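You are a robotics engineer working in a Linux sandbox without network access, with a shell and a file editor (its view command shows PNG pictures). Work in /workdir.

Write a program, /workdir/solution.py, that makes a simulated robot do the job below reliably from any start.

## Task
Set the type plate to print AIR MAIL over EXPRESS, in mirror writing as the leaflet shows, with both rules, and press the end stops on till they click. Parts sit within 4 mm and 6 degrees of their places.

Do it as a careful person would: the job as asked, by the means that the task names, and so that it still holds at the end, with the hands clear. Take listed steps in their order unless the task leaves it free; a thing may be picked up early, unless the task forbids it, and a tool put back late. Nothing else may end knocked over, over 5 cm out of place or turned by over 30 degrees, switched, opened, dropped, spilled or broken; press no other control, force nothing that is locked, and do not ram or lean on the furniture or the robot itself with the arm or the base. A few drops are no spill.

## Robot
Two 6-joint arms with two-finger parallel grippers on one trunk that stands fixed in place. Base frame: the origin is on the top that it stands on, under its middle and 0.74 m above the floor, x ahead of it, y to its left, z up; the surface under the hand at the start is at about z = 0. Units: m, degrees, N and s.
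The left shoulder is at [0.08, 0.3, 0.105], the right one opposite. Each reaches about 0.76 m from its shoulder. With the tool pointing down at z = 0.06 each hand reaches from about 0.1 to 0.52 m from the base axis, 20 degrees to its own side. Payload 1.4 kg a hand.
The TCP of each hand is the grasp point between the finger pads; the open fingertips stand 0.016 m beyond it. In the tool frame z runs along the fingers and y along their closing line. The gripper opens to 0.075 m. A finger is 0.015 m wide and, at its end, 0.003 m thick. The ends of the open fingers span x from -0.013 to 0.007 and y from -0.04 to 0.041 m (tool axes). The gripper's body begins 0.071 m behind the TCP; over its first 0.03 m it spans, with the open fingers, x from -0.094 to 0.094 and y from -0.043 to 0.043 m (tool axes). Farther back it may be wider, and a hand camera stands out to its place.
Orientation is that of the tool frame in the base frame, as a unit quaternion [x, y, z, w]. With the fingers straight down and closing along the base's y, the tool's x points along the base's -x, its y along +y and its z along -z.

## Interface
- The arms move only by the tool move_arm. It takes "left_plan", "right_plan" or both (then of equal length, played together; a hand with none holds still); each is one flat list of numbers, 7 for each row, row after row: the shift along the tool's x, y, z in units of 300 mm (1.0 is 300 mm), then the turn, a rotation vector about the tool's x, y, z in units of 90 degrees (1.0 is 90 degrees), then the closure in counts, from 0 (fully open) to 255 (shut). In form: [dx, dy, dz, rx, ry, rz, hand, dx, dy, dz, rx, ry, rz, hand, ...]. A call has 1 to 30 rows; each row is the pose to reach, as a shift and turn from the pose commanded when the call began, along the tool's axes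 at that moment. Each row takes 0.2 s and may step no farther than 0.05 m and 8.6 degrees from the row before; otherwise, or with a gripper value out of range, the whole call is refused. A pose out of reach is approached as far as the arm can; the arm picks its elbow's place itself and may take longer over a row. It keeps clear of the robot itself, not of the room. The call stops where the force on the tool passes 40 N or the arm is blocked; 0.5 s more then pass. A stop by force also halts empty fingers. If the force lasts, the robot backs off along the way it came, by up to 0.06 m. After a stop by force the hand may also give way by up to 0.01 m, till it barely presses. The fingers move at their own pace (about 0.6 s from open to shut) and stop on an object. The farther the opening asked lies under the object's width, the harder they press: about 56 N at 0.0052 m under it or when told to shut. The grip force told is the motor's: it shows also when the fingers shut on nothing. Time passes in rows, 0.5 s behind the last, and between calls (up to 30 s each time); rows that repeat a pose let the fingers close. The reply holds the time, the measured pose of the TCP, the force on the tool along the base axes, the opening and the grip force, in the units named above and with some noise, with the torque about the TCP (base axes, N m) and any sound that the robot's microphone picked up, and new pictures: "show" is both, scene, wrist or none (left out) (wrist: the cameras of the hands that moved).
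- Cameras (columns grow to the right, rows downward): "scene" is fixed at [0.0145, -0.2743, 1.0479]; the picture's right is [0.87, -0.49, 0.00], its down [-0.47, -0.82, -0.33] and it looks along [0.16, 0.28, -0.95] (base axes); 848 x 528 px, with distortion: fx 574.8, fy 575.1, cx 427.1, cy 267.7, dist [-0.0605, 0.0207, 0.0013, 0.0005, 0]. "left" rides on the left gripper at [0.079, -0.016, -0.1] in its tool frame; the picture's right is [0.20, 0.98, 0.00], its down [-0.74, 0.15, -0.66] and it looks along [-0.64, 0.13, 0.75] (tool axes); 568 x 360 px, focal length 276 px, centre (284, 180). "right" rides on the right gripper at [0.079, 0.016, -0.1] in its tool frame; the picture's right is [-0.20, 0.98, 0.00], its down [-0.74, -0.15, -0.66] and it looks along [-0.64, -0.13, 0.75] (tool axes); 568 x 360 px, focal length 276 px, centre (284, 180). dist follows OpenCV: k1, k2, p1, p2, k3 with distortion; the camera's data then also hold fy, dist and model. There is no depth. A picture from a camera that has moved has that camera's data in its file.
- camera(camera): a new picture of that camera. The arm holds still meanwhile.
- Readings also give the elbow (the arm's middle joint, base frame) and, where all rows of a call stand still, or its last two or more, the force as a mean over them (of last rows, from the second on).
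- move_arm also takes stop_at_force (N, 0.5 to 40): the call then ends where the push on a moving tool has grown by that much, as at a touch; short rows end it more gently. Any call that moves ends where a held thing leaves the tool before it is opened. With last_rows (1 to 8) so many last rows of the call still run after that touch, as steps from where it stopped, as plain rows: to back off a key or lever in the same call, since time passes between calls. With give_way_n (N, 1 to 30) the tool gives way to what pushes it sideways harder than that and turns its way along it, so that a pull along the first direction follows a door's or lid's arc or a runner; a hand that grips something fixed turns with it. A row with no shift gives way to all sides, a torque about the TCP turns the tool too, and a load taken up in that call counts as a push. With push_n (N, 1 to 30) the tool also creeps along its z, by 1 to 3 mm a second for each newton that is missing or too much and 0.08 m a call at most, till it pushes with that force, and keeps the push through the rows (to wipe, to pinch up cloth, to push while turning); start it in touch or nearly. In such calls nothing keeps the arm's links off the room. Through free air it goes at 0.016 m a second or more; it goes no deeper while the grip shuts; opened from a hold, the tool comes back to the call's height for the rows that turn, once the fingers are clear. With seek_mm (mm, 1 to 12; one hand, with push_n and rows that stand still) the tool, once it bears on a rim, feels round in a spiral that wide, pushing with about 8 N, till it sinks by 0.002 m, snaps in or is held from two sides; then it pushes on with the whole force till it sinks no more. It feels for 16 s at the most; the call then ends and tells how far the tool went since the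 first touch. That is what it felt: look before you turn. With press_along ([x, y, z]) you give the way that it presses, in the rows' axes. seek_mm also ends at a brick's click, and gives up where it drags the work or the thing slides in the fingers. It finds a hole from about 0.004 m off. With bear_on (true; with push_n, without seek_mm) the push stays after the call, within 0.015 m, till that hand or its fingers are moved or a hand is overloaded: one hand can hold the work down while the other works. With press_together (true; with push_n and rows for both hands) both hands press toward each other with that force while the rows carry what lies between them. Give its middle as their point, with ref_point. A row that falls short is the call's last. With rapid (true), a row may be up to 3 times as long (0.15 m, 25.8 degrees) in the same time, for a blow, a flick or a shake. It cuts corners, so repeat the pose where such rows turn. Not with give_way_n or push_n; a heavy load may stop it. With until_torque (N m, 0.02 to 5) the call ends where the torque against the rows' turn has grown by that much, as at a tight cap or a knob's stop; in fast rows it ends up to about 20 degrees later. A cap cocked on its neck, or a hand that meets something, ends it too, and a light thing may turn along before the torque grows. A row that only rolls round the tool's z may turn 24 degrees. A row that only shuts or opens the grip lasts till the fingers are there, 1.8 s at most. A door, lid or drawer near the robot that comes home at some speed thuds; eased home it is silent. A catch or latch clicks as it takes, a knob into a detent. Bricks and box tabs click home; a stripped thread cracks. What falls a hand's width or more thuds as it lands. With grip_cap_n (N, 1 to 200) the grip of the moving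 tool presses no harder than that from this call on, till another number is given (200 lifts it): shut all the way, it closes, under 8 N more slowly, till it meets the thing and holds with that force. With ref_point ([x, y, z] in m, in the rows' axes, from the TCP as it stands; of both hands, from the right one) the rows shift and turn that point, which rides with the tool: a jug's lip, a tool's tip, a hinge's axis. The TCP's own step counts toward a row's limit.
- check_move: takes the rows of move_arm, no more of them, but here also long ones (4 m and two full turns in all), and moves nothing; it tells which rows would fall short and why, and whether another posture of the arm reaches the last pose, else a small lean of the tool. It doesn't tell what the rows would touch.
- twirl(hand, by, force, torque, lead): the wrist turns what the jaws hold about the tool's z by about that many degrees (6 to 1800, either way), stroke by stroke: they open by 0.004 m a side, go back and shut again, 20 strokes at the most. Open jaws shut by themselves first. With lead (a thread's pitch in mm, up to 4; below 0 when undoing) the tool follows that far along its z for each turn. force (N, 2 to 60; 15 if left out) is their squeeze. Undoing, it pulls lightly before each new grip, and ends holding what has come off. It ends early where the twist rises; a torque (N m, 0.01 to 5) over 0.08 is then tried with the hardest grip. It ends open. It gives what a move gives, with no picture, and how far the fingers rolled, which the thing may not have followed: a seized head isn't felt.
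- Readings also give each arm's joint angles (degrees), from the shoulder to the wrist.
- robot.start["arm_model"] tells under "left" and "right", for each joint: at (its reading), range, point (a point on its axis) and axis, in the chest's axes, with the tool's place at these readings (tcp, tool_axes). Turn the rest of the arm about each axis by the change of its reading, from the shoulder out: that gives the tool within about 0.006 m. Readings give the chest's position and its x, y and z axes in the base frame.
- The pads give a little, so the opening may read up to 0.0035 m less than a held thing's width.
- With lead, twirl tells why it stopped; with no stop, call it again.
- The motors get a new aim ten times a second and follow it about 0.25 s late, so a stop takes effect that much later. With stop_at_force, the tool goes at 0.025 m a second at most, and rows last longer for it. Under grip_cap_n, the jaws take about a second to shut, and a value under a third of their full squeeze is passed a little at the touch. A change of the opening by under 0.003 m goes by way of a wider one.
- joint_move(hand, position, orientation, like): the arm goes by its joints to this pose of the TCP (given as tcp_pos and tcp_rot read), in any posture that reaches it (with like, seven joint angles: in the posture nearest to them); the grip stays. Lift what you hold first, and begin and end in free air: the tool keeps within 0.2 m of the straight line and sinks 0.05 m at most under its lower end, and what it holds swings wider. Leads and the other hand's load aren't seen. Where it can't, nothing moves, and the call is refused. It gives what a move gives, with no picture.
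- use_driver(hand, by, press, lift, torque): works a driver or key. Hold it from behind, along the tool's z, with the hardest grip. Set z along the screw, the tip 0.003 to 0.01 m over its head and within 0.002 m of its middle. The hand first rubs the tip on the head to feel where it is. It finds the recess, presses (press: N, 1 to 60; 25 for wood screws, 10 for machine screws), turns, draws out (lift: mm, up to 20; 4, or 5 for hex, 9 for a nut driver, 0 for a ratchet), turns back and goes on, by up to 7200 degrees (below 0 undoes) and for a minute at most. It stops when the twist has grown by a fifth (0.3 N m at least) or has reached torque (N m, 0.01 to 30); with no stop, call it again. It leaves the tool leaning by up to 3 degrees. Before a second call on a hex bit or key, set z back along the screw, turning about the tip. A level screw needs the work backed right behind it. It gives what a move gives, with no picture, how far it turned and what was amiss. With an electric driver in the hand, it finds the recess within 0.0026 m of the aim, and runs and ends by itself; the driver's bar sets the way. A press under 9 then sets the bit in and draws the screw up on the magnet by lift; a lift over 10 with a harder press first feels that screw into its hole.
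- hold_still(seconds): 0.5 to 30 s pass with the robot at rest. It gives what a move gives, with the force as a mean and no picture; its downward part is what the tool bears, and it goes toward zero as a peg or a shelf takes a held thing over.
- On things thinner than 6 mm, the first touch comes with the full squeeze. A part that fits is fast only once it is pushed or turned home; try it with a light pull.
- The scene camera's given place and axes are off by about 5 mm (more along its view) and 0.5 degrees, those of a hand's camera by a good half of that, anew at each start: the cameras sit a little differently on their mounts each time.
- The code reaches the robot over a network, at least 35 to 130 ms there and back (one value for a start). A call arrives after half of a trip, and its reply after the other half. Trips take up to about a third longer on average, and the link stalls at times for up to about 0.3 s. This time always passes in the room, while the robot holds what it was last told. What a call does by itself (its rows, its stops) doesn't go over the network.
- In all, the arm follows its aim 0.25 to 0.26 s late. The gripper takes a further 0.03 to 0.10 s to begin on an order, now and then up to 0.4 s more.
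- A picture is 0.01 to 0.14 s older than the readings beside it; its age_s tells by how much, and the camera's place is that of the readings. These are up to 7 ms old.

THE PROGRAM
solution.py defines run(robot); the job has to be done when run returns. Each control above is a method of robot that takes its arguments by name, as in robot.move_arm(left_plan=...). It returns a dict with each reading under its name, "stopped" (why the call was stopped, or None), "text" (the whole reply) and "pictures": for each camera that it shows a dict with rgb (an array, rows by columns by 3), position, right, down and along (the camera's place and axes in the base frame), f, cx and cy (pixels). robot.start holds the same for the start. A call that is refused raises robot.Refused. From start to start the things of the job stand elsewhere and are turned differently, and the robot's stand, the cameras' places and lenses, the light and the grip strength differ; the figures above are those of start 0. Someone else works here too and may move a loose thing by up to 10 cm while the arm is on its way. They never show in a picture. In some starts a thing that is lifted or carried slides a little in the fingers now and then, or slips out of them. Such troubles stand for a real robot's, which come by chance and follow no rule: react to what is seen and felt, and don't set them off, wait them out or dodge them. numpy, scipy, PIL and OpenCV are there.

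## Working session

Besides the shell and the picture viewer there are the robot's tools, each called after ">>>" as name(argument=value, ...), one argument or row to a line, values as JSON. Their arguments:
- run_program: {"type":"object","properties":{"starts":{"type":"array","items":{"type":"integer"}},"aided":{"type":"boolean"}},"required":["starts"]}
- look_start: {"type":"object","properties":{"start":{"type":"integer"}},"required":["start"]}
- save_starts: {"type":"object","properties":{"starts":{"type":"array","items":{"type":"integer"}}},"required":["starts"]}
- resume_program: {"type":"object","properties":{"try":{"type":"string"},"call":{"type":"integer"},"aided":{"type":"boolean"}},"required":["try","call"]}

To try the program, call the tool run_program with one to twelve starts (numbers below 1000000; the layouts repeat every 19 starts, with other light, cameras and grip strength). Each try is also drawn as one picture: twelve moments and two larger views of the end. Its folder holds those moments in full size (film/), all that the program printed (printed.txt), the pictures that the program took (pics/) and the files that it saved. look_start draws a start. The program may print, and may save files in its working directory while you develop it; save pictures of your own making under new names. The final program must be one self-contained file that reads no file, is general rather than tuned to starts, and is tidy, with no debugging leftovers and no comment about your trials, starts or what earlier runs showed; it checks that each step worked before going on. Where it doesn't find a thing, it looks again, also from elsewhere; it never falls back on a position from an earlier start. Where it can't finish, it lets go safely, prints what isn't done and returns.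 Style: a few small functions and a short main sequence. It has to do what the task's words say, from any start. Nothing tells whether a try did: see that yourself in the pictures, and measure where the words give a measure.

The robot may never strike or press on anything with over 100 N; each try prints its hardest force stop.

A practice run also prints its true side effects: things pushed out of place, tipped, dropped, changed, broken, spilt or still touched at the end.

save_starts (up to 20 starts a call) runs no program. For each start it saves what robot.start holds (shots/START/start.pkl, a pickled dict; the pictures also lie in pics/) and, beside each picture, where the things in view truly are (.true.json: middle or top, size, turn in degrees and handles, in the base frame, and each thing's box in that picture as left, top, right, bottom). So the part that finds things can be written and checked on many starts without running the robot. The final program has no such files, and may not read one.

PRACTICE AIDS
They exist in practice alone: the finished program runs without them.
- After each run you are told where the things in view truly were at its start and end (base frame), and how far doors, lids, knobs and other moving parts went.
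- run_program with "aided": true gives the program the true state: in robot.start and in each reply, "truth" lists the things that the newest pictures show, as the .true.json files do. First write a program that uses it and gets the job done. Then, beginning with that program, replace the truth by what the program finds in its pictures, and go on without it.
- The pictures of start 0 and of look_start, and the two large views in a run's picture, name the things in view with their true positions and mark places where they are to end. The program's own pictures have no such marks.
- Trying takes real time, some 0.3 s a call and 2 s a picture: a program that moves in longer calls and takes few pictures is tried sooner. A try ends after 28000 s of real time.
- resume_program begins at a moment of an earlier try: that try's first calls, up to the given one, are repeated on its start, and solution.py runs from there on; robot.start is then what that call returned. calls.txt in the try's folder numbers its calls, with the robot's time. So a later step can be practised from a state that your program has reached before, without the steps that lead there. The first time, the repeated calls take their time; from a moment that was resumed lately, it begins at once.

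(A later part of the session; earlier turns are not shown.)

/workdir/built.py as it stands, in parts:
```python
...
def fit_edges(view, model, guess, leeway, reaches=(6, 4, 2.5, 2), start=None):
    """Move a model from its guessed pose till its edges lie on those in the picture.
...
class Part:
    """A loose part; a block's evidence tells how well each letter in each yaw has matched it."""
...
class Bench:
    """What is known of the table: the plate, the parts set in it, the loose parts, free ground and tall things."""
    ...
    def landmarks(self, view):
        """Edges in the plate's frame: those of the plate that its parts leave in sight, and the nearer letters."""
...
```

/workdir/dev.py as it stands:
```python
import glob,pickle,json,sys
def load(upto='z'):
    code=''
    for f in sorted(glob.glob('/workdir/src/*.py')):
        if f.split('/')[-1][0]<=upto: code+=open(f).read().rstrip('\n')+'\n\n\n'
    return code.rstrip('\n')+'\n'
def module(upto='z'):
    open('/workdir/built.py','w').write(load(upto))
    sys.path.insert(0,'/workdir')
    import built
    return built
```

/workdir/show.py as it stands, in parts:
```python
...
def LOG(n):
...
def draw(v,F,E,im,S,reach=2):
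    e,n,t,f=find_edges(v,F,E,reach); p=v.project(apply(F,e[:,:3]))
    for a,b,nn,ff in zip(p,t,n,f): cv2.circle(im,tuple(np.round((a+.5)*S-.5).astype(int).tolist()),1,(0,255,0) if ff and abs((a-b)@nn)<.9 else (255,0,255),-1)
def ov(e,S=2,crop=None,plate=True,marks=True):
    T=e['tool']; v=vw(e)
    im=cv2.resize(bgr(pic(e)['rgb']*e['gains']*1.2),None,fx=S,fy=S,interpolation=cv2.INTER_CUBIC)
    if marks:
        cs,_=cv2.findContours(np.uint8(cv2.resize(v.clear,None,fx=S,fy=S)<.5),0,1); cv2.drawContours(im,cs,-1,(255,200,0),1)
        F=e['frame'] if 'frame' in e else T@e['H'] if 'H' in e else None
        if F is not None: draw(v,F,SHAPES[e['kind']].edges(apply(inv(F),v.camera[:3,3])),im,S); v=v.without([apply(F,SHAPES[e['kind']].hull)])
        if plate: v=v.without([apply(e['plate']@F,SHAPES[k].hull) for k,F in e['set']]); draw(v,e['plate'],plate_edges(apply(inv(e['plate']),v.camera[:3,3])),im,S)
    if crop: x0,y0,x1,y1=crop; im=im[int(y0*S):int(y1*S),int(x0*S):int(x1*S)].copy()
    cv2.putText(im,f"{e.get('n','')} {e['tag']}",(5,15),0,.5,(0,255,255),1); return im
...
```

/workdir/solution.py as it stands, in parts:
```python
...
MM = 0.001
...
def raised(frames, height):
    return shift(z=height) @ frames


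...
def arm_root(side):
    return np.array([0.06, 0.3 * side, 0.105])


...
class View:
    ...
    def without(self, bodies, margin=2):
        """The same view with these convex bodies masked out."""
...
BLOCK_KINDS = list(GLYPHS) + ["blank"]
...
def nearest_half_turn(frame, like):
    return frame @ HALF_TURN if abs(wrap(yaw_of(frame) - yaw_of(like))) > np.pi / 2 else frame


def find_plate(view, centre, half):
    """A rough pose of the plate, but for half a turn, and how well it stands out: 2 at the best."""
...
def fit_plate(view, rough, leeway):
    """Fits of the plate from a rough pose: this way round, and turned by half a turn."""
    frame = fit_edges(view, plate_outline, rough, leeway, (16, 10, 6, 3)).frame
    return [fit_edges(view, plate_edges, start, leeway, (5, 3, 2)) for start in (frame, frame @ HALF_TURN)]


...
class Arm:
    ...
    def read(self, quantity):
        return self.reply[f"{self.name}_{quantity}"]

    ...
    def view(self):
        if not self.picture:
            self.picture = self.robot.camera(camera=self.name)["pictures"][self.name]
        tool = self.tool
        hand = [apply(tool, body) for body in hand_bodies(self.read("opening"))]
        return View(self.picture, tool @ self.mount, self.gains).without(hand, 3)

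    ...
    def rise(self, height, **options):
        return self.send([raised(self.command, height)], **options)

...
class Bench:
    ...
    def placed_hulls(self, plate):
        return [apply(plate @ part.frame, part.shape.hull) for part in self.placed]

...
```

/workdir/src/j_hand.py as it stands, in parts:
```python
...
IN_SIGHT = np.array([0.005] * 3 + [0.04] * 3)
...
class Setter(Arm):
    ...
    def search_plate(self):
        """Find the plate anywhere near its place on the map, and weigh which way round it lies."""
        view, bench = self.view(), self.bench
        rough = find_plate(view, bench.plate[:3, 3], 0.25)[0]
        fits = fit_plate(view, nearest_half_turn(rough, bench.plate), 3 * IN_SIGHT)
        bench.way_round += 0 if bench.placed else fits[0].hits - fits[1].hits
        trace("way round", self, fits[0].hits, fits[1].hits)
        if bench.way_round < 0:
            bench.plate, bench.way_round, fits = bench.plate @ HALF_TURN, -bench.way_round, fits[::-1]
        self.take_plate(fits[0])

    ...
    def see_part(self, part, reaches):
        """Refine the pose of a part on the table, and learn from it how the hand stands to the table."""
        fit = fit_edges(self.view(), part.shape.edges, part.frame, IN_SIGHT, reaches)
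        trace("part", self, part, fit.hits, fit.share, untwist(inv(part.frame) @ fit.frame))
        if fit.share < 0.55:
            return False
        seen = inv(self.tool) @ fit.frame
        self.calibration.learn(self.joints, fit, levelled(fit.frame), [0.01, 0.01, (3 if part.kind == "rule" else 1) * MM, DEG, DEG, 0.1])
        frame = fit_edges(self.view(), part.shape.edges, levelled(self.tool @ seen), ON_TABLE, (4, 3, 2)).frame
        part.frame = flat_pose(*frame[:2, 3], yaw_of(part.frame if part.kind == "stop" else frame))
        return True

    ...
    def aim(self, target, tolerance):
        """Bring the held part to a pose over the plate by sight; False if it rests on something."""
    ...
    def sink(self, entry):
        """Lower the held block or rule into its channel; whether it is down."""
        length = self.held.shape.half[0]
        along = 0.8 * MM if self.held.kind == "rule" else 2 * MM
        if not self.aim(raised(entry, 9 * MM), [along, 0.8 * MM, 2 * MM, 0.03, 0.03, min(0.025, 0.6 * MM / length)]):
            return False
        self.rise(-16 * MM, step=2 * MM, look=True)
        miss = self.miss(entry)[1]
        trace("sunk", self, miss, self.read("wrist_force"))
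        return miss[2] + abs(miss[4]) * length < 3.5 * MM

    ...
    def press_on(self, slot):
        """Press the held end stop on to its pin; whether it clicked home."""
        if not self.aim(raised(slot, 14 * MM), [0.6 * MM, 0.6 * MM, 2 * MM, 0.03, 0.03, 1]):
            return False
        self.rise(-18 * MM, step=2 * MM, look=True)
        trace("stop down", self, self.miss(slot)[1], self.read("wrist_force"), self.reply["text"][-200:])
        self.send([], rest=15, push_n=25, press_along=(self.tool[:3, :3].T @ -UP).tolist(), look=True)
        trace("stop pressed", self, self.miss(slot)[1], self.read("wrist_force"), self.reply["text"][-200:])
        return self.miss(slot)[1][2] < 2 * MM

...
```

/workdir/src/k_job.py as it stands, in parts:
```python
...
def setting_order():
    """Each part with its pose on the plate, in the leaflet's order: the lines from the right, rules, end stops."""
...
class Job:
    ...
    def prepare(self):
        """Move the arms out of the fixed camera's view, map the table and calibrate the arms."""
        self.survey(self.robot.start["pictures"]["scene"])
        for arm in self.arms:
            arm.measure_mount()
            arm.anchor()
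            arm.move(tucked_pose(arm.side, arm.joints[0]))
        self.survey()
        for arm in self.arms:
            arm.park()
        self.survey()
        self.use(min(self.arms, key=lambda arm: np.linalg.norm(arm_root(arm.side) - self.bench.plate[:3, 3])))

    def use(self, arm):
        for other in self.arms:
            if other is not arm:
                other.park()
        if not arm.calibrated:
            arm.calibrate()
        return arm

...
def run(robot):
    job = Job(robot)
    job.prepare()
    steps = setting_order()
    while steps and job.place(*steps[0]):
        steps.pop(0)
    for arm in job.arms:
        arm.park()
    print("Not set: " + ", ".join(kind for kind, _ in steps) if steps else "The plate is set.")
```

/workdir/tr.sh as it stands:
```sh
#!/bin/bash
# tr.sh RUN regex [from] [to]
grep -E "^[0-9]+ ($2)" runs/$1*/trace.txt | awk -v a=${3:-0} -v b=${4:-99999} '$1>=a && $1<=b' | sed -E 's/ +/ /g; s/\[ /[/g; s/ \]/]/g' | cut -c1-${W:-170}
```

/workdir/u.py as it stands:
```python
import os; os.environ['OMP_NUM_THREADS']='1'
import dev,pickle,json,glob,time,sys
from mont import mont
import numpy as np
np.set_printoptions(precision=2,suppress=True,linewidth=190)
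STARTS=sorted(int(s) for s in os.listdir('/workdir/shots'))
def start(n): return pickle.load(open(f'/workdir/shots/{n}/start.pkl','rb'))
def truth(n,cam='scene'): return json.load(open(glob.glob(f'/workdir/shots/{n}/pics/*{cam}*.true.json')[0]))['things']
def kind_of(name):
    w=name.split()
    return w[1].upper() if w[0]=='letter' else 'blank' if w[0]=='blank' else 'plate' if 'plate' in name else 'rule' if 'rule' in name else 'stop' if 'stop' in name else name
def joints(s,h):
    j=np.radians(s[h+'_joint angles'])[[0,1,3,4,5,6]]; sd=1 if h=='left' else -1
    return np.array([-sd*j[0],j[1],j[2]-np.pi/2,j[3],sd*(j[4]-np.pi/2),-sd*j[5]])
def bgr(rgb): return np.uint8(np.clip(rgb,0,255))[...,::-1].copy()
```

View /workdir/v/m.png

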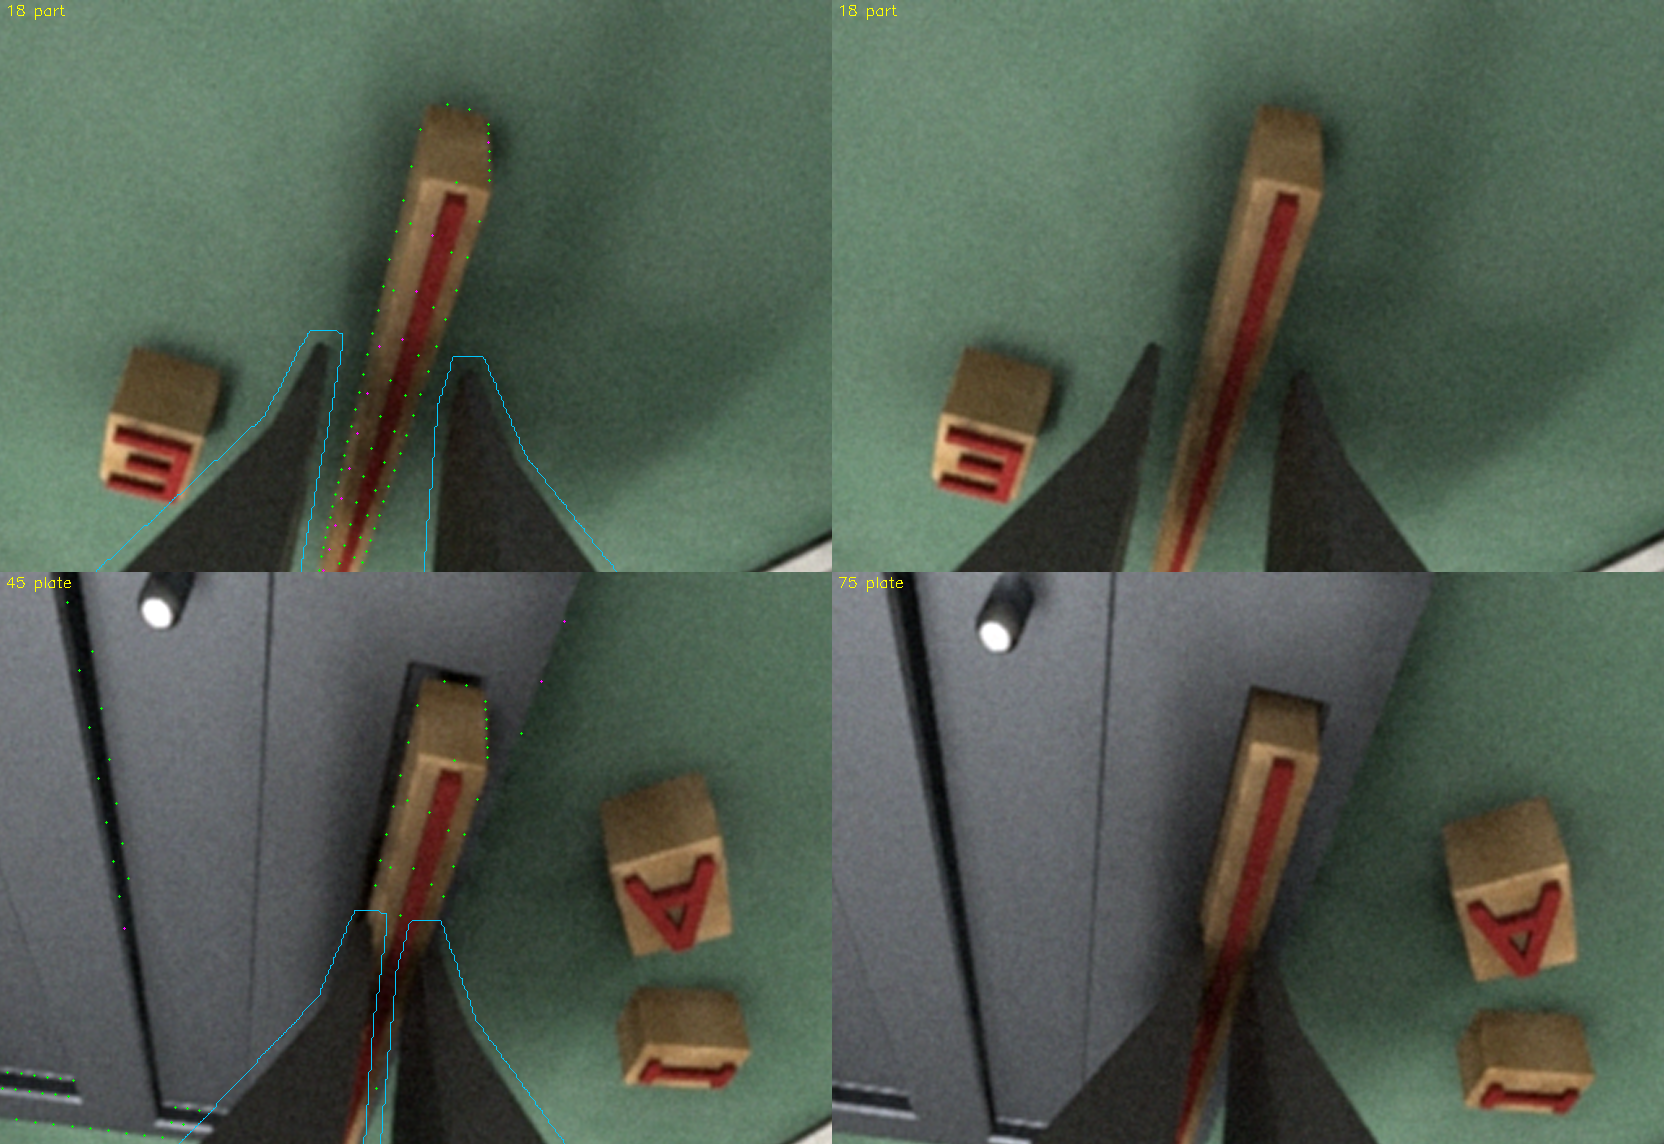

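```bash
cd /workdir && cat >> tracer.py <<'E'
import io as _io
class _Count:
    def __init__(s,r): s._r=r; s.start=r.start; s.Refused=r.Refused; s.n=0
    def __getattr__(s,k):
        f=getattr(s._r,k)
        def g(**a): s.n+=1; return f(**a)
        return g
class _P(_pk.Pickler):
    def persistent_id(s,o):
        if isinstance(o,_Count): return 'robot'
        if isinstance(o,type) and o.__module__==__name__: return o.__name__
        if isinstance(o,_np.ndarray) and o.dtype==_np.uint8 and o.ndim==3: return 'None'
def _save(job,tag):
    import zlib; b=_io.BytesIO(); _P(b).dump(job); open(f'state_{job.robot.n:04d}_{tag}.z','wb').write(zlib.compress(b.getvalue()))
def _load(text,robot):
    import zlib,base64
    class U(_pk.Unpickler):
        def persistent_load(s,k): return robot if k=='robot' else None if k=='None' else globals()[k]
    job=U(_io.BytesIO(zlib.decompress(base64.b64decode(text)))).load()
    for a in job.arms: a.picture=None
    return job
E
cat > build.py <<'E'
import dev,sys,re,glob,base64
code=dev.load(); args=sys.argv[1:]
if 'final' in args:
    code=open('/workdir/header.txt').read()+re.sub(r'(?m)^ *trace\(.*\n','',code)
else:
    tail='''
_run,_place=run,Job.place
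def run(robot): _run(_Count(robot))
def _p(self,kind,*a): _save(self,kind); return _place(self,kind,*a)
Job.place=_p
'''
    if args and args[0]=='resume':
        f=glob.glob(f'/workdir/runs/{args[1]}*/state_{int(args[2]):04d}*')[0]; args=args[3:]
        tail+=f"_STATE={base64.b64encode(open(f,'rb').read())!r}\ndef _prep(self): self.__dict__.update(_load(_STATE,self.robot).__dict__)\nJob.prepare=_prep\n"
    code=open('/workdir/tracer.py').read()+code+tail+'\n'.join(args)+'\n'
open('/workdir/solution.py','w').write(code); compile(code,'s','exec'); print(len(code.split('\n')),'lines')
E
python3 - <<'E'
import re
def sub(f,a,b):
    s=open(f).read(); assert s.count(a)==1,(f,a,s.count(a)); open(f,'w').write(s.replace(a,b))
j='/workdir/src/j_hand.py'; k='/workdir/src/k_job.py'
sub(j,'''        rough = find_plate(view, bench.plate[:3, 3], 0.25)[0]
        fits = fit_plate(view, nearest_half_turn(rough, bench.plate), 3 * IN_SIGHT)
''','''        rough = nearest_half_turn(find_plate(view, bench.plate[:3, 3], 0.25)[0], bench.plate)
        fits = fit_plate(view.without(bench.placed_hulls(rough), 8), rough, 3 * IN_SIGHT)
''')
sub(j,'(3 if part.kind == "rule" else 1) * MM','(1 if part.kind in BLOCK_KINDS else 6) * MM')
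sub(j,'''        if not self.aim(raised(entry, 9 * MM), [along''','''        height = (12.5 if self.held.kind == "rule" else 10) * MM
        if not self.aim(raised(entry, height), [along''')
sub(j,'self.rise(-16 * MM, step=2 * MM, look=True)\n        miss','self.rise(-height - 7 * MM, step=2 * MM, look=True)\n        miss')
sub(j,'length < 3.5 * MM','length < 4 * MM')
sub(j,'raised(slot, 14 * MM)','raised(slot, 16 * MM)')
sub(j,'self.rise(-18 * MM, step=2 * MM, look=True)','self.rise(-20 * MM, step=2 * MM, look=True)')
sub(j,'self.reply["text"][-200:])\n        self.send','self.reply["text"])\n        self.send')
sub(j,'self.reply["text"][-200:])\n        return','self.reply["text"])\n        return')
sub(k,'''        self.use(min(self.arms, key=lambda arm: np.linalg.norm(arm_root(arm.side) - self.bench.plate[:3, 3])))
''','''        for arm in sorted(self.arms, key=lambda arm: np.linalg.norm(arm_root(arm.side) - self.bench.plate[:3, 3])):
            self.use(arm)
''')
sub(k,'''    steps = setting_order()
    while''','''    steps = setting_order()[len(job.bench.placed):]
    while''')
E
python3 build.py
```

```text
1599 lines
```

>>> run_program(
  starts=[0,5],
)

```text
start 0: the program ran to its end; ended at 1138 s after 570 calls; force stops 0; side effects: none; picture: runs/019_start0/film.png
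truly, at the start (base frame, m): type plate middle [0.31, 0.0, 0.011], turned -90.0 degrees; letter a type block middle [0.433, 0.103, 0.012], turned -48.0 degrees; letter i type block middle [0.332, -0.412, 0.012], turned 22.0 degrees; letter r type block middle [0.269, 0.234, 0.012], turned -133.0 degrees; blank type block middle [0.427, -0.328, 0.01], turned 73.0 degrees; letter m type block middle [0.19, 0.047, 0.012], turned 34.0 degrees; letter a type block middle [0.419, 0.274, 0.012], turned -14.0 degrees; letter i type block middle [0.467, 0.351, 0.012], turned -58.0 degrees; letter l type block middle [0.232, 0.163, 0.012], turned -139.0 degrees; letter e type block middle [0.382, -0.359, 0.012], turned -10.0 degrees; letter x type block middle [0.453, 0.017, 0.012], turned 150.0 degrees; letter p type block middle [0.173, -0.117, 0.012], turned 129.0 degrees; letter r type block middle [0.255, 0.359, 0.012], turned -62.0 degrees; letter e type block middle [0.501, -0.072, 0.012], turned 25.0 degrees; letter s type block middle [0.225, -0.23, 0.012], turned 123.0 degrees; letter s type block middle [0.397, -0.23, 0.012], turned 25.0 degrees
truly, at the end (base frame, m): type plate middle [0.31, 0.0, 0.011], turned -90.0 degrees; letter a type block middle [0.336, -0.082, 0.021], turned -90.0 degrees; letter i type block middle [0.336, -0.062, 0.021], turned 90.0 degrees; letter r type block middle [0.284, -0.012, 0.021], turned -90.0 degrees; blank type block middle [0.336, -0.022, 0.019], turned 90.0 degrees; letter m type block middle [0.336, -0.002, 0.021], turned -90.0 degrees; letter a type block middle [0.336, 0.018, 0.021], turned -90.0 degrees; letter i type block middle [0.336, 0.038, 0.021], turned -90.0 degrees; letter l type block middle [0.336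, 0.058, 0.021], turned -90.0 degrees; letter e type block middle [0.284, -0.072, 0.021], turned -90.0 degrees; letter x type block middle [0.284, -0.052, 0.021], turned 90.0 degrees; letter p type block middle [0.284, -0.032, 0.021], turned -90.0 degrees; letter r type block middle [0.336, -0.042, 0.021], turned -90.0 degrees; letter e type block middle [0.284, 0.008, 0.021], turned -90.0 degrees; letter s type block middle [0.284, 0.029, 0.021], turned -90.0 degrees; letter s type block middle [0.284, 0.049, 0.021], turned 90.0 degrees
rule: the plate is not where it was
rule: the plate is not where it was
stop: the plate is not where it was
stop: the plate is not where it was
stop: the plate is not where it was
stop: the plate is not where it was
stop: the plate is not where it was
stop: the plate is not where it was
stop: the plate is not where it was
stop: the plate is not where it was
Not set: stop, stop

start 5: the program crashed; ended at 666 s after 342 calls; force stops 1, the hardest at 40 N; side effects: none; picture: runs/019_start5/film.png
truly, at the start (base frame, m): type plate middle [0.31, 0.0, 0.011], turned -90.0 degrees; letter a type block middle [0.496, 0.087, 0.012], turned 156.0 degrees; letter i type block middle [0.469, -0.01, 0.012], turned 99.0 degrees; letter r type block middle [0.306, 0.152, 0.012], turned 128.0 degrees; blank type block middle [0.234, -0.356, 0.01], turned -35.0 degrees; letter m type block middle [0.089, 0.055, 0.012], turned 77.0 degrees; letter a type block middle [0.434, 0.047, 0.012], turned -144.0 degrees; letter i type block middle [0.29, 0.208, 0.012], turned 122.0 degrees; letter l type block middle [0.143, 0.082, 0.012], turned -15.0 degrees; letter e type block middle [0.462, -0.214, 0.012], turned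 130.0 degrees; letter x type block middle [0.228, -0.145, 0.012], turned 1.0 degrees; letter p type block middle [0.165, -0.077, 0.012], turned -26.0 degrees; letter r type block middle [0.16, 0.015, 0.012], turned -52.0 degrees; letter e type block middle [0.382, 0.254, 0.012], turned -3.0 degrees; letter s type block middle [0.078, -0.127, 0.012], turned -72.0 degrees; letter s type block middle [0.368, -0.25, 0.012], turned -68.0 degrees
truly, at the end (base frame, m): type plate middle [0.31, 0.0, 0.011], turned -90.0 degrees; letter a type block middle [0.336, -0.082, 0.021], turned -90.0 degrees; letter i type block middle [0.469, -0.01, 0.012], turned 99.0 degrees; letter r type block middle [0.306, 0.152, 0.012], turned 128.0 degrees; blank type block middle [0.336, -0.022, 0.019], turned -90.0 degrees; letter m type block middle [0.336, -0.002, 0.021], turned -90.0 degrees; letter i type block middle [0.336, -0.062, 0.021], turned 90.0 degrees; letter l type block middle [0.143, 0.082, 0.012], turned -15.0 degrees; letter e type block middle [0.462, -0.214, 0.012], turned 130.0 degrees; letter x type block middle [0.228, -0.145, 0.012], turned 1.0 degrees; letter p type block middle [0.165, -0.077, 0.012], turned -26.0 degrees; letter r type block middle [0.336, -0.042, 0.021], turned -90.0 degrees; letter e type block middle [0.382, 0.254, 0.012], turned -3.0 degrees; letter s type block middle [0.078, -0.127, 0.012], turned -72.0 degrees; letter s type block middle [0.384, -0.243, 0.012], turned -76.0 degrees; type rule middle [0.441, 0.149, 0.012], turned -84.0 degrees
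A: the grip has missed
M: the grip has missed
Traceback (most recent call last):
  File "solution.py", line 1595, in run
    def run(robot): _run(_Count(robot))
                    ~~~~^^^^^^^^^^^^^^^
  File "solution.py", line 1588, in run
    while steps and job.place(*steps[0]):
                    ~~~~~~~~~^^^^^^^^^^^
  File "solution.py", line 1596, in _p
    def _p(self,kind,*a): _save(self,kind); return _place(self,kind,*a)
                                                   ~~~~~~^^^^^^^^^^^^^^
  File "solution.py", line 1564, in place
    self.search(kind)
    ~~~~~~~~~~~^^^^^^
  File "solution.py", line 1544, in search
    if self.use(arm).look_at(point, 0.09):
       ~~~~~~~~^^^^^
  File "solution.py", line 1523, in use
    other.park()
    ~~~~~~~~~~^^
  File "solution.py", line 1261, in park
    self.tuck(parking_swing(self, self.bench))
    ~~~~~~~~~^^^^^^^^^^^^^^^^^^^^^^^^^^^^^^^^^
  File "solution.py", line 1257, in tuck
    self.travel(tucked_pose(self.side, swing), look=False)
    ~~~~~~~~~~~^^^^^^^^^^^^^^^^^^^^^^^^^^^^^^^^^^^^^^^^^^^
  File "solution.py", line 1251, in travel
    self.check(self.send(path, rest=2 * look, look=look), "the way is blocked")
    ~~~~~~~~~~^^^^^^^^^^^^^^^^^^^^^^^^^^^^^^^^^^^^^^^^^^^^^^^^^^^^^^^^^^^^^^^^^
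  File "solution.py", line 1239, in check
    raise Setback(trouble)
<run_path>.Setback: the way is blocked
```

```bash
cd /workdir && W=200 ./tr.sh 019_start5 "move|grasp|stopped|part" | tail -42; ls runs/019_start0 | grep state | tail -5
```

```text
33 grasp R t=126.4 [1.1 -0. -1.2 -0. -0.3 -0.]
63 move I cost 0.11 left (0.306,0.208,-60) lean 25 w 28 spot None
64 part L t=163.6 I(0.296,0.206,-60) 48 0.92 [-0.4 -0.2 0.4 -0.3 -0.8 0.9]
65 part L t=165.5 I(0.295,0.206,-59) 51 0.98 [2.1 -0.1 -1.8 -0.9 -0.5 -0.7]
66 part L t=167.0 I(0.296,0.206,-59) 44 0.92 [0.9 -0. -0.7 -1. -0.4 -0.5]
67 grasp L t=167.0 [1.1 0. -1.6 0. 0. 0.]
100 move R cost 0.01 right (0.166,0.013,-50) lean 15 w 28 spot None
101 part R t=208.3 R(0.167,0.013,-50) 50 0.85 [1. -0.7 1.2 -0.1 -0.2 -1.3]
102 part R t=210.3 R(0.167,0.012,-51) 49 0.88 [0.6 0.3 0.4 0.1 0.6 -0.4]
103 part R t=211.8 R(0.168,0.011,-52) 49 0.88 [-0.9 0.7 -0.5 0.1 0.3 -0.2]
104 grasp R t=211.8 [0.3 -0. -0.6 0. 0. 0.]
140 move blank cost 1.09 right (0.239,-0.357,-35) lean 15 w 20 spot (0.165,-0.180,-90)
141 part R t=242.6 blank(0.238,-0.360,-35) 42 0.95 [-0.7 0. 1.1 -0.1 0.4 1.1]
142 part R t=244.6 blank(0.238,-0.359,-34) 39 0.89 [0.6 0.2 -0.5 0.1 1.1 0.5]
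143 part R t=246.0 blank(0.239,-0.359,-33) 38 0.86 [0.1 0.6 -0.7 -0.2 0.9 -0.2]
144 grasp R t=246.0 [0. 1.8 0.3 0.1 -0. -0.]
147 move blank cost 0.02 right (0.165,-0.179,-90) lean 15 w 28 spot None
148 part R t=264.7 blank(0.166,-0.181,-90) 44 1.00 [0.2 -0.6 0.5 -0.2 0.1 -0.4]
149 part R t=266.7 blank(0.165,-0.181,-90) 44 1.00 [-0.6 0.4 -0.7 -0.3 0.7 0.]
150 part R t=268.2 blank(0.166,-0.181,-91) 44 1.00 [-1.4 0.1 -1.2 -0.4 0.6 0.4]
151 grasp R t=268.2 [-0.3 0. 0.7 -0. -0.3 0.]
193 move M cost 1.86 left (0.095,0.053,75) lean 45 w 28 spot (0.210,-0.225,120)
194 part L t=313.2 M(0.094,0.046,75) 47 0.92 [4.9 0.6 0.4 0.6 -0.6 0.]
195 part L t=315.1 M(0.095,0.050,75) 42 0.95 [1.1 0.6 0.5 0. -1. 0.7]
196 part L t=316.6 M(0.094,0.051,76) 42 1.00 [0.2 -0.5 -0.2 -0.2 -0.7 -0.]
197 grasp L t=316.6 [0.8 -0. -2.1 -0. -0.5 -0.]
200 move M cost 2.57 left (0.093,0.075,81) lean 35 w 28 spot (0.210,-0.225,120)
201 part L t=328.3 M(0.090,0.072,80) 42 0.86 [4.1 0.1 -0.5 1.8 -0.2 8.1]
202 part L t=329.3 M(0.092,0.075,91) 46 0.96 [0.8 0.1 0.4 -0.1 0. 0.4]
203 part L t=330.1 M(0.092,0.076,92) 46 0.96 [0.1 -0.1 0.1 -0.1 0.1 0.2]
204 grasp L t=330.1 [13.7 -0. -44. -0. -9.8 0.]
207 move M cost 3.80 right (0.090,0.078,85) lean -30 w 20 spot (0.255,-0.315,-150)
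208 part R t=351.2 M(0.088,0.077,85) 55 1.00 [0.4 -0.3 3.1 -0.3 0.5 7.2]
209 part R t=353.1 M(0.089,0.077,93) 55 1.00 [0.1 0.5 2.2 -1. 0.5 0.4]
210 part R t=354.6 M(0.088,0.077,93) 55 1.00 [-0.3 0.3 1.3 -1.2 1.2 0.1]
211 grasp R t=354.6 [0. 2. -1.1 0.1 -0. 0.]
214 move M cost 0.01 right (0.255,-0.314,-150) lean 15 w 28 spot None
215 part R t=375.2 M(0.252,-0.316,-155) 49 0.96 [1.4 -0.3 2.1 0.7 0.3 4.]
216 part R t=377.2 M(0.251,-0.315,-150) 50 0.96 [-0.4 0.4 0.2 0.6 0.6 -0.5]
217 part R t=378.7 M(0.251,-0.316,-150) 50 0.96 [-1. 0.4 -0.9 -0.2 0.3 0.1]
218 grasp R t=378.7 [-0.8 0. -0.3 0. 0. -0.]
246 stopped R t=666.0 stopped in row 3 (right hand): the force on the tool passed its limit at 40 N (the readings are from after the stop); the commanded pose is now the measured one [-0.9, -0.7, 0.8]
state_0301_S.z
state_0318_S.z
state_0334_rule.z
state_0352_rule.z
state_0418_stop.z
```

```bash
cd /workdir && n=$(grep -n "move rule" runs/019_start0/trace.txt | head -1 | cut -d: -f2 | cut -d' ' -f1); W=130 ./tr.sh 019_start0 "move|plate|sunk|set|stop" $n | head -75
```

```text
498 move rule cost 0.01 left (0.371,0.179,-13) lean 15 w 10 spot None
505 plate L t=684.8 87 0.71 0.57 [-0.3 -0.7 -0.6 -0.2 0.3 -0.5]
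507 plate L t=686.3 73 0.67 0.55 [-0.3 -0.4 -0.3 -0.1 0.2 -0.2]
510 plate L t=687.7 68 0.76 0.56 [-0.2 0.3 -0.5 -0.5 0.1 0.]
513 plate L t=689.0 67 0.76 0.56 [-0.6 -0. 0.1 -0.2 0. -0.]
516 plate L t=690.2 62 0.75 0.59 [0.2 0.4 -0.4 -0.2 0. 0.]
519 plate L t=691.4 60 0.72 0.58 [-0.2 0.1 -0.3 -0.3 0.2 0.]
522 plate L t=694.1 48 0.63 0.59 [-1.9 -0.1 0. 0.3 0.4 0.3]
523 sunk L t=694.1 [2.3 0.1 2.5 -0.3 -1. -0.1] [0.3, -0.1, 7.3]
524 plate L t=698.5 80 0.79 0.60 [-1.2 -0. 0.1 0. -0.3 -0.1]
525 set L t=698.5 rule(0.373,-0.000,-90) 87 0.83 [3.3 0.4 -0.6 -0.3 -0.1 0.6]
526 move rule cost 0.16 right (0.445,-0.183,-86) lean 15 w 10 spot None
533 plate R t=724.8 71 0.74 0.61 [-1.1 -0.9 0.5 -0.1 -0. 0.2]
535 plate R t=726.3 52 0.64 0.51 [-0.6 -0.5 0.1 -0.2 0. 0.2]
538 plate R t=727.6 50 0.62 0.47 [-0.1 -0.3 0.3 -0.2 -0. 0.1]
541 plate R t=729.0 34 0.59 0.45 [0.1 0.4 0.3 -0.9 0.2 -0.2]
544 plate R t=730.3 33 0.55 0.42 [0.2 0.2 0.4 -0.8 0.2 -0.]
547 plate R t=731.5 34 0.56 0.42 [-0.3 -0. 0.2 -0.7 0.1 0.1]
550 plate R t=732.7 33 0.55 0.35 [0. 0.1 0. -0.4 0.1 -0.2]
553 plate R t=733.9 37 0.61 0.46 [-0.4 -0.4 0.3 -0.6 0.1 0.1]
556 plate R t=736.6 28 0.50 0.23 [-0.4 -0.6 0.5 0.1 0.5 0.2]
560 move rule cost 0.01 left (0.164,0.044,-91) lean 15 w 10 spot None
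567 plate L t=769.9 65 0.76 0.55 [-1.7 2. -0.9 -0.1 -0.2 -0.3]
569 plate L t=771.4 51 0.73 0.36 [-0.6 0.5 -0. -0.5 -0.2 -0.]
572 plate L t=772.9 47 0.75 0.33 [-0.9 -0.3 0.4 -0.2 -0.4 -0.1]
575 plate L t=774.1 46 0.81 0.36 [-0.6 0.6 0.7 0. -0.5 0.2]
578 plate L t=775.3 40 0.70 0.27 [-0.2 -0.2 0. 0.1 -0.3 0.]
582 move rule cost 0.01 left (0.166,-0.004,-89) lean 15 w 10 spot None
589 plate L t=810.6 65 0.76 0.55 [-1.4 1.6 -0.9 -0.1 -0.2 0.3]
591 plate L t=812.0 51 0.73 0.36 [-0.3 0. 0.1 -0.3 -0.1 0.1]
594 plate L t=813.5 47 0.82 0.38 [-1.1 0. 0.3 -0.1 -0.2 0.2]
597 plate L t=814.8 46 0.82 0.46 [-0. 0.3 0.2 0.1 -0.3 0.]
600 plate L t=817.4 35 0.76 0.57 [-0.3 0. -0.4 0.1 -0.3 0.1]
601 sunk L t=817.4 [-1.7 -0.7 1.7 -0.3 -0.4 0.2] [-0.7, 1.3, 7.5]
602 plate L t=821.8 50 0.75 0.36 [-0.3 0. 0.2 0.1 -0.2 0.1]
603 set L t=821.8 rule(0.236,0.006,-90) 89 0.85 [-1.6 -0.6 -0.7 -0.1 -0.1 -0.]
604 move stop cost 0.01 left (0.100,0.120,0) lean 15 w 20 spot None
611 plate L t=836.9 38 0.58 0.47 [-1.3 -0. -0.4 -0.2 0.1 0.]
613 plate L t=838.4 30 0.47 0.19 [0.1 0.5 -0.4 0.1 0.1 0.3]
617 move stop cost 0.01 left (0.164,-0.002,-150) lean 15 w 20 spot None
624 plate L t=876.5 34 0.52 0.39 [-1.3 0.2 -0.4 -0.1 0. 0.3]
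626 plate L t=877.9 30 0.49 0.18 [0.4 0.5 -0.4 0.3 0.1 0.4]
630 move stop cost 0.01 left (0.166,-0.002,-150) lean 15 w 20 spot None
637 plate L t=916.1 35 0.54 0.35 [-0.9 0.2 -0.4 -0.2 0.2 -0.]
639 plate L t=917.6 26 0.43 0.21 [-0.4 0.9 0. 0.2 0. 0.6]
643 move stop cost 0.01 left (0.164,-0.002,-150) lean 15 w 20 spot None
650 plate L t=956.0 31 0.48 0.35 [-1. 0.5 -0.4 -0.3 0.1 0.1]
652 plate L t=957.5 32 0.50 0.30 [-0.4 -0. -0.3 -0.1 0.1 0.1]
656 move stop cost 0.01 left (0.164,-0.002,-150) lean 15 w 20 spot None
663 plate L t=995.8 37 0.56 0.46 [-0.5 -0.5 -0.4 -0.3 0.1 0.1]
665 plate L t=997.3 32 0.50 0.30 [0.1 -0.1 -0.3 -0. 0.1 0.1]
669 move stop cost 0.01 left (0.164,-0.002,-150) lean 15 w 20 spot None
676 plate L t=1036.2 34 0.53 0.37 [-0.8 0.3 -0.3 -0.3 0. 0.3]
678 plate L t=1037.6 29 0.45 0.29 [0. -0.3 -0.1 0.1 0. 0.2]
682 move stop cost 0.01 left (0.164,-0.002,-150) lean 15 w 20 spot None
689 plate L t=1075.8 36 0.55 0.45 [-1. 0.4 -0.2 -0.2 0.1 0.4]
691 plate L t=1077.2 32 0.49 0.24 [0.7 -0.3 -0.2 0.2 0.1 0.2]
695 move stop cost 0.01 left (0.166,0.000,-150) lean 15 w 20 spot None
702 plate L t=1114.8 37 0.54 0.42 [-0.9 0.3 -0.3 -0.2 0.1 0.2]
704 plate L t=1116.2 30 0.47 0.27 [-0.3 0.4 -0.3 0.2 0.1 0.3]
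```

```bash
cd /workdir && python3 - <<'E'
s=open('show.py').read()
a=s.index("        if plate: v=v.without"); b=s.index("\n",a)
s=s[:a]+"        if plate: lm=bench_of(e).landmarks(v); draw(v,fit_edges(v,lambda _:lm,e['plate'],IN_SIGHT/[1,1,1,2,2,2],(7,5,3,2)).frame,lm,im,S)"+s[b:]
s=s.replace("def ov(","def bench_of(e):\n    b=Bench(); b.plate=e['plate']; b.placed=[Part(k,F) for k,F in e['set']]; return b\ndef ov(")
s=s.replace("tolist()),1,(0","tolist()),2 if S>2 else 1,(0")
open('show.py','w').write(s)
E
python3 show.py 019_start0 2 2.2 "(60,0,480,270)" 556 578 613 505
```

```text
(no output)
```

View /workdir/v/m.png

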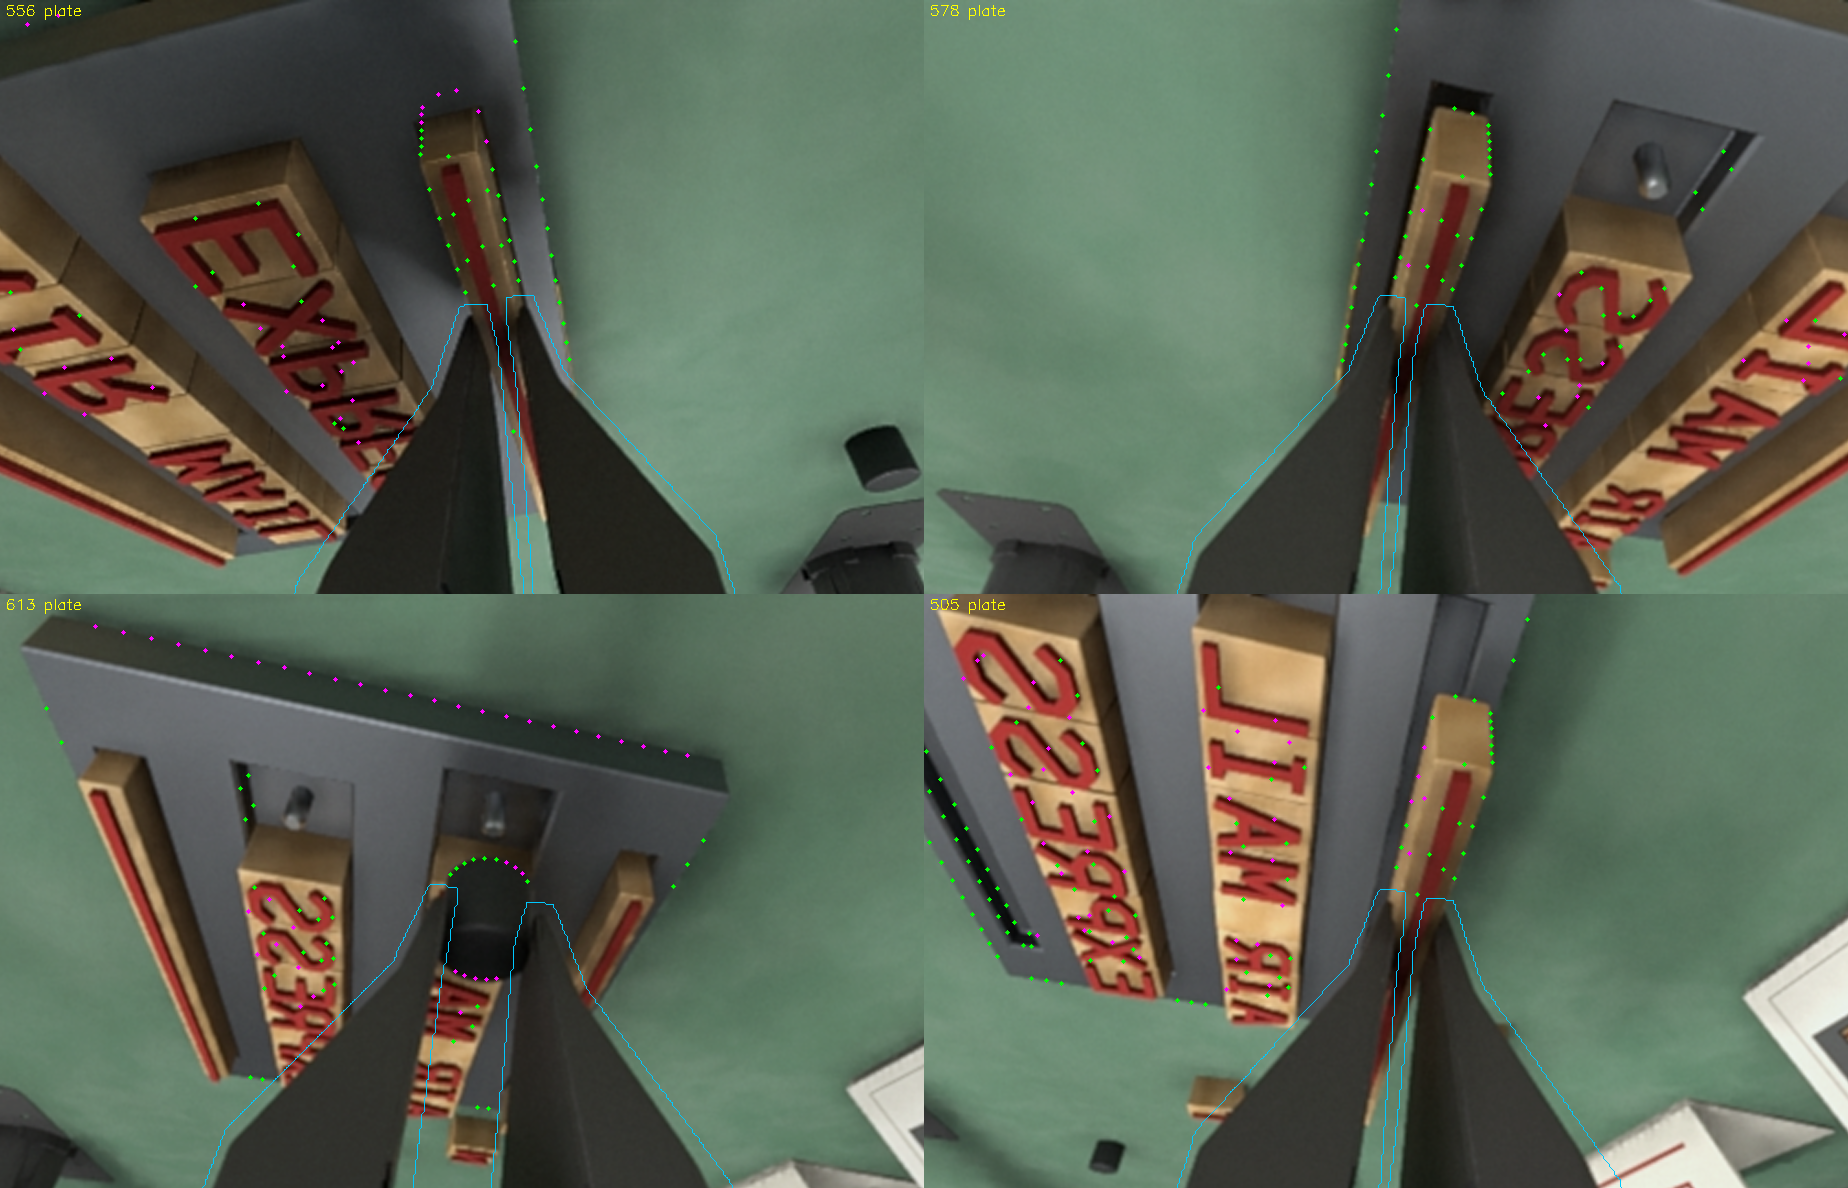

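```bash
cd /workdir && W=120 ./tr.sh 019_start0 "set" | cut -d' ' -f1,3,5- ; python3 - <<'E'
import sys; sys.path.insert(0,'/workdir')
from show import *
L=LOG('019_start0'); print([(k,round(F[0,3]*1000,1)) for k,F in L[556]['set']])
E
```

```text
51 L A(0.330,-0.076,-90) 36 0.69 [-0.8 -0.1 -0.5 0. -0. 0.2]
82 R I(0.331,-0.056,-90) 21 0.84 [-0.5 -0.2 -0.8 -0. 0. 0.2]
116 L R(0.331,-0.036,-91) 40 0.73 [-0.2 -0.4 -0.7 -0.2 -0.1 -0.7]
147 R blank(0.331,-0.017,-90) 14 0.93 [0.5 -0.5 -0.8 0. 0. 0.1]
185 L M(0.331,0.004,-90) 36 0.72 [-0. -0.1 -0.6 0. -0. 0.1]
213 L A(0.330,0.025,-90) 31 0.60 [-0.3 -0.3 -0.6 0. -0. 0.2]
247 L I(0.330,0.044,-90) 26 0.50 [-0.1 -0.3 -0.7 0. -0.1 0.1]
278 R L(0.331,0.063,-90) 11 0.85 [2.2 0.1 -0.8 -0. 0. 0.1]
313 L E(0.279,-0.066,-90) 36 0.67 [-1.2 0.1 -0.6 -0.1 -0. 0.1]
341 L X(0.278,-0.046,-90) 42 0.76 [-1.4 -0.4 -0.5 -0.1 -0. -0.4]
369 R P(0.278,-0.027,-90) 14 0.74 [-0.3 -0.3 -0.8 -0. -0. 0.2]
406 R R(0.278,-0.007,-90) 7 0.70 [-0.8 -0.5 -0.8 0.1 -0. 0.1]
441 R E(0.279,0.012,-90) 17 0.85 [1.1 -0.2 -0.8 -0. -0. 0.1]
469 R S(0.279,0.033,-90) 24 0.83 [0.1 -0.2 -0.8 -0. -0. 0.3]
497 R S(0.279,0.053,-90) 21 0.78 [-0.2 -0. -0.8 -0. 0. 0.3]
525 L rule(0.373,-0.000,-90) 87 0.83 [3.3 0.4 -0.6 -0.3 -0.1 0.6]
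603 L rule(0.236,0.006,-90) 89 0.85 [-1.6 -0.6 -0.7 -0.1 -0.1 -0.]
[('A', np.float64(81.5)), ('I', np.float64(61.5)), ('R', np.float64(41.5)), ('blank', np.float64(21.9)), ('M', np.float64(1.1)), ('A', np.float64(-19.4)), ('I', np.float64(-39.6)), ('L', np.float64(-57.5)), ('E', np.float64(71.0)), ('X', np.float64(50.5)), ('P', np.float64(31.4)), ('R', np.float64(10.5)), ('E', np.float64(-7.9)), ('S', np.float64(-29.2)), ('S', np.float64(-49.8)), ('rule', np.float64(3.3))]
```

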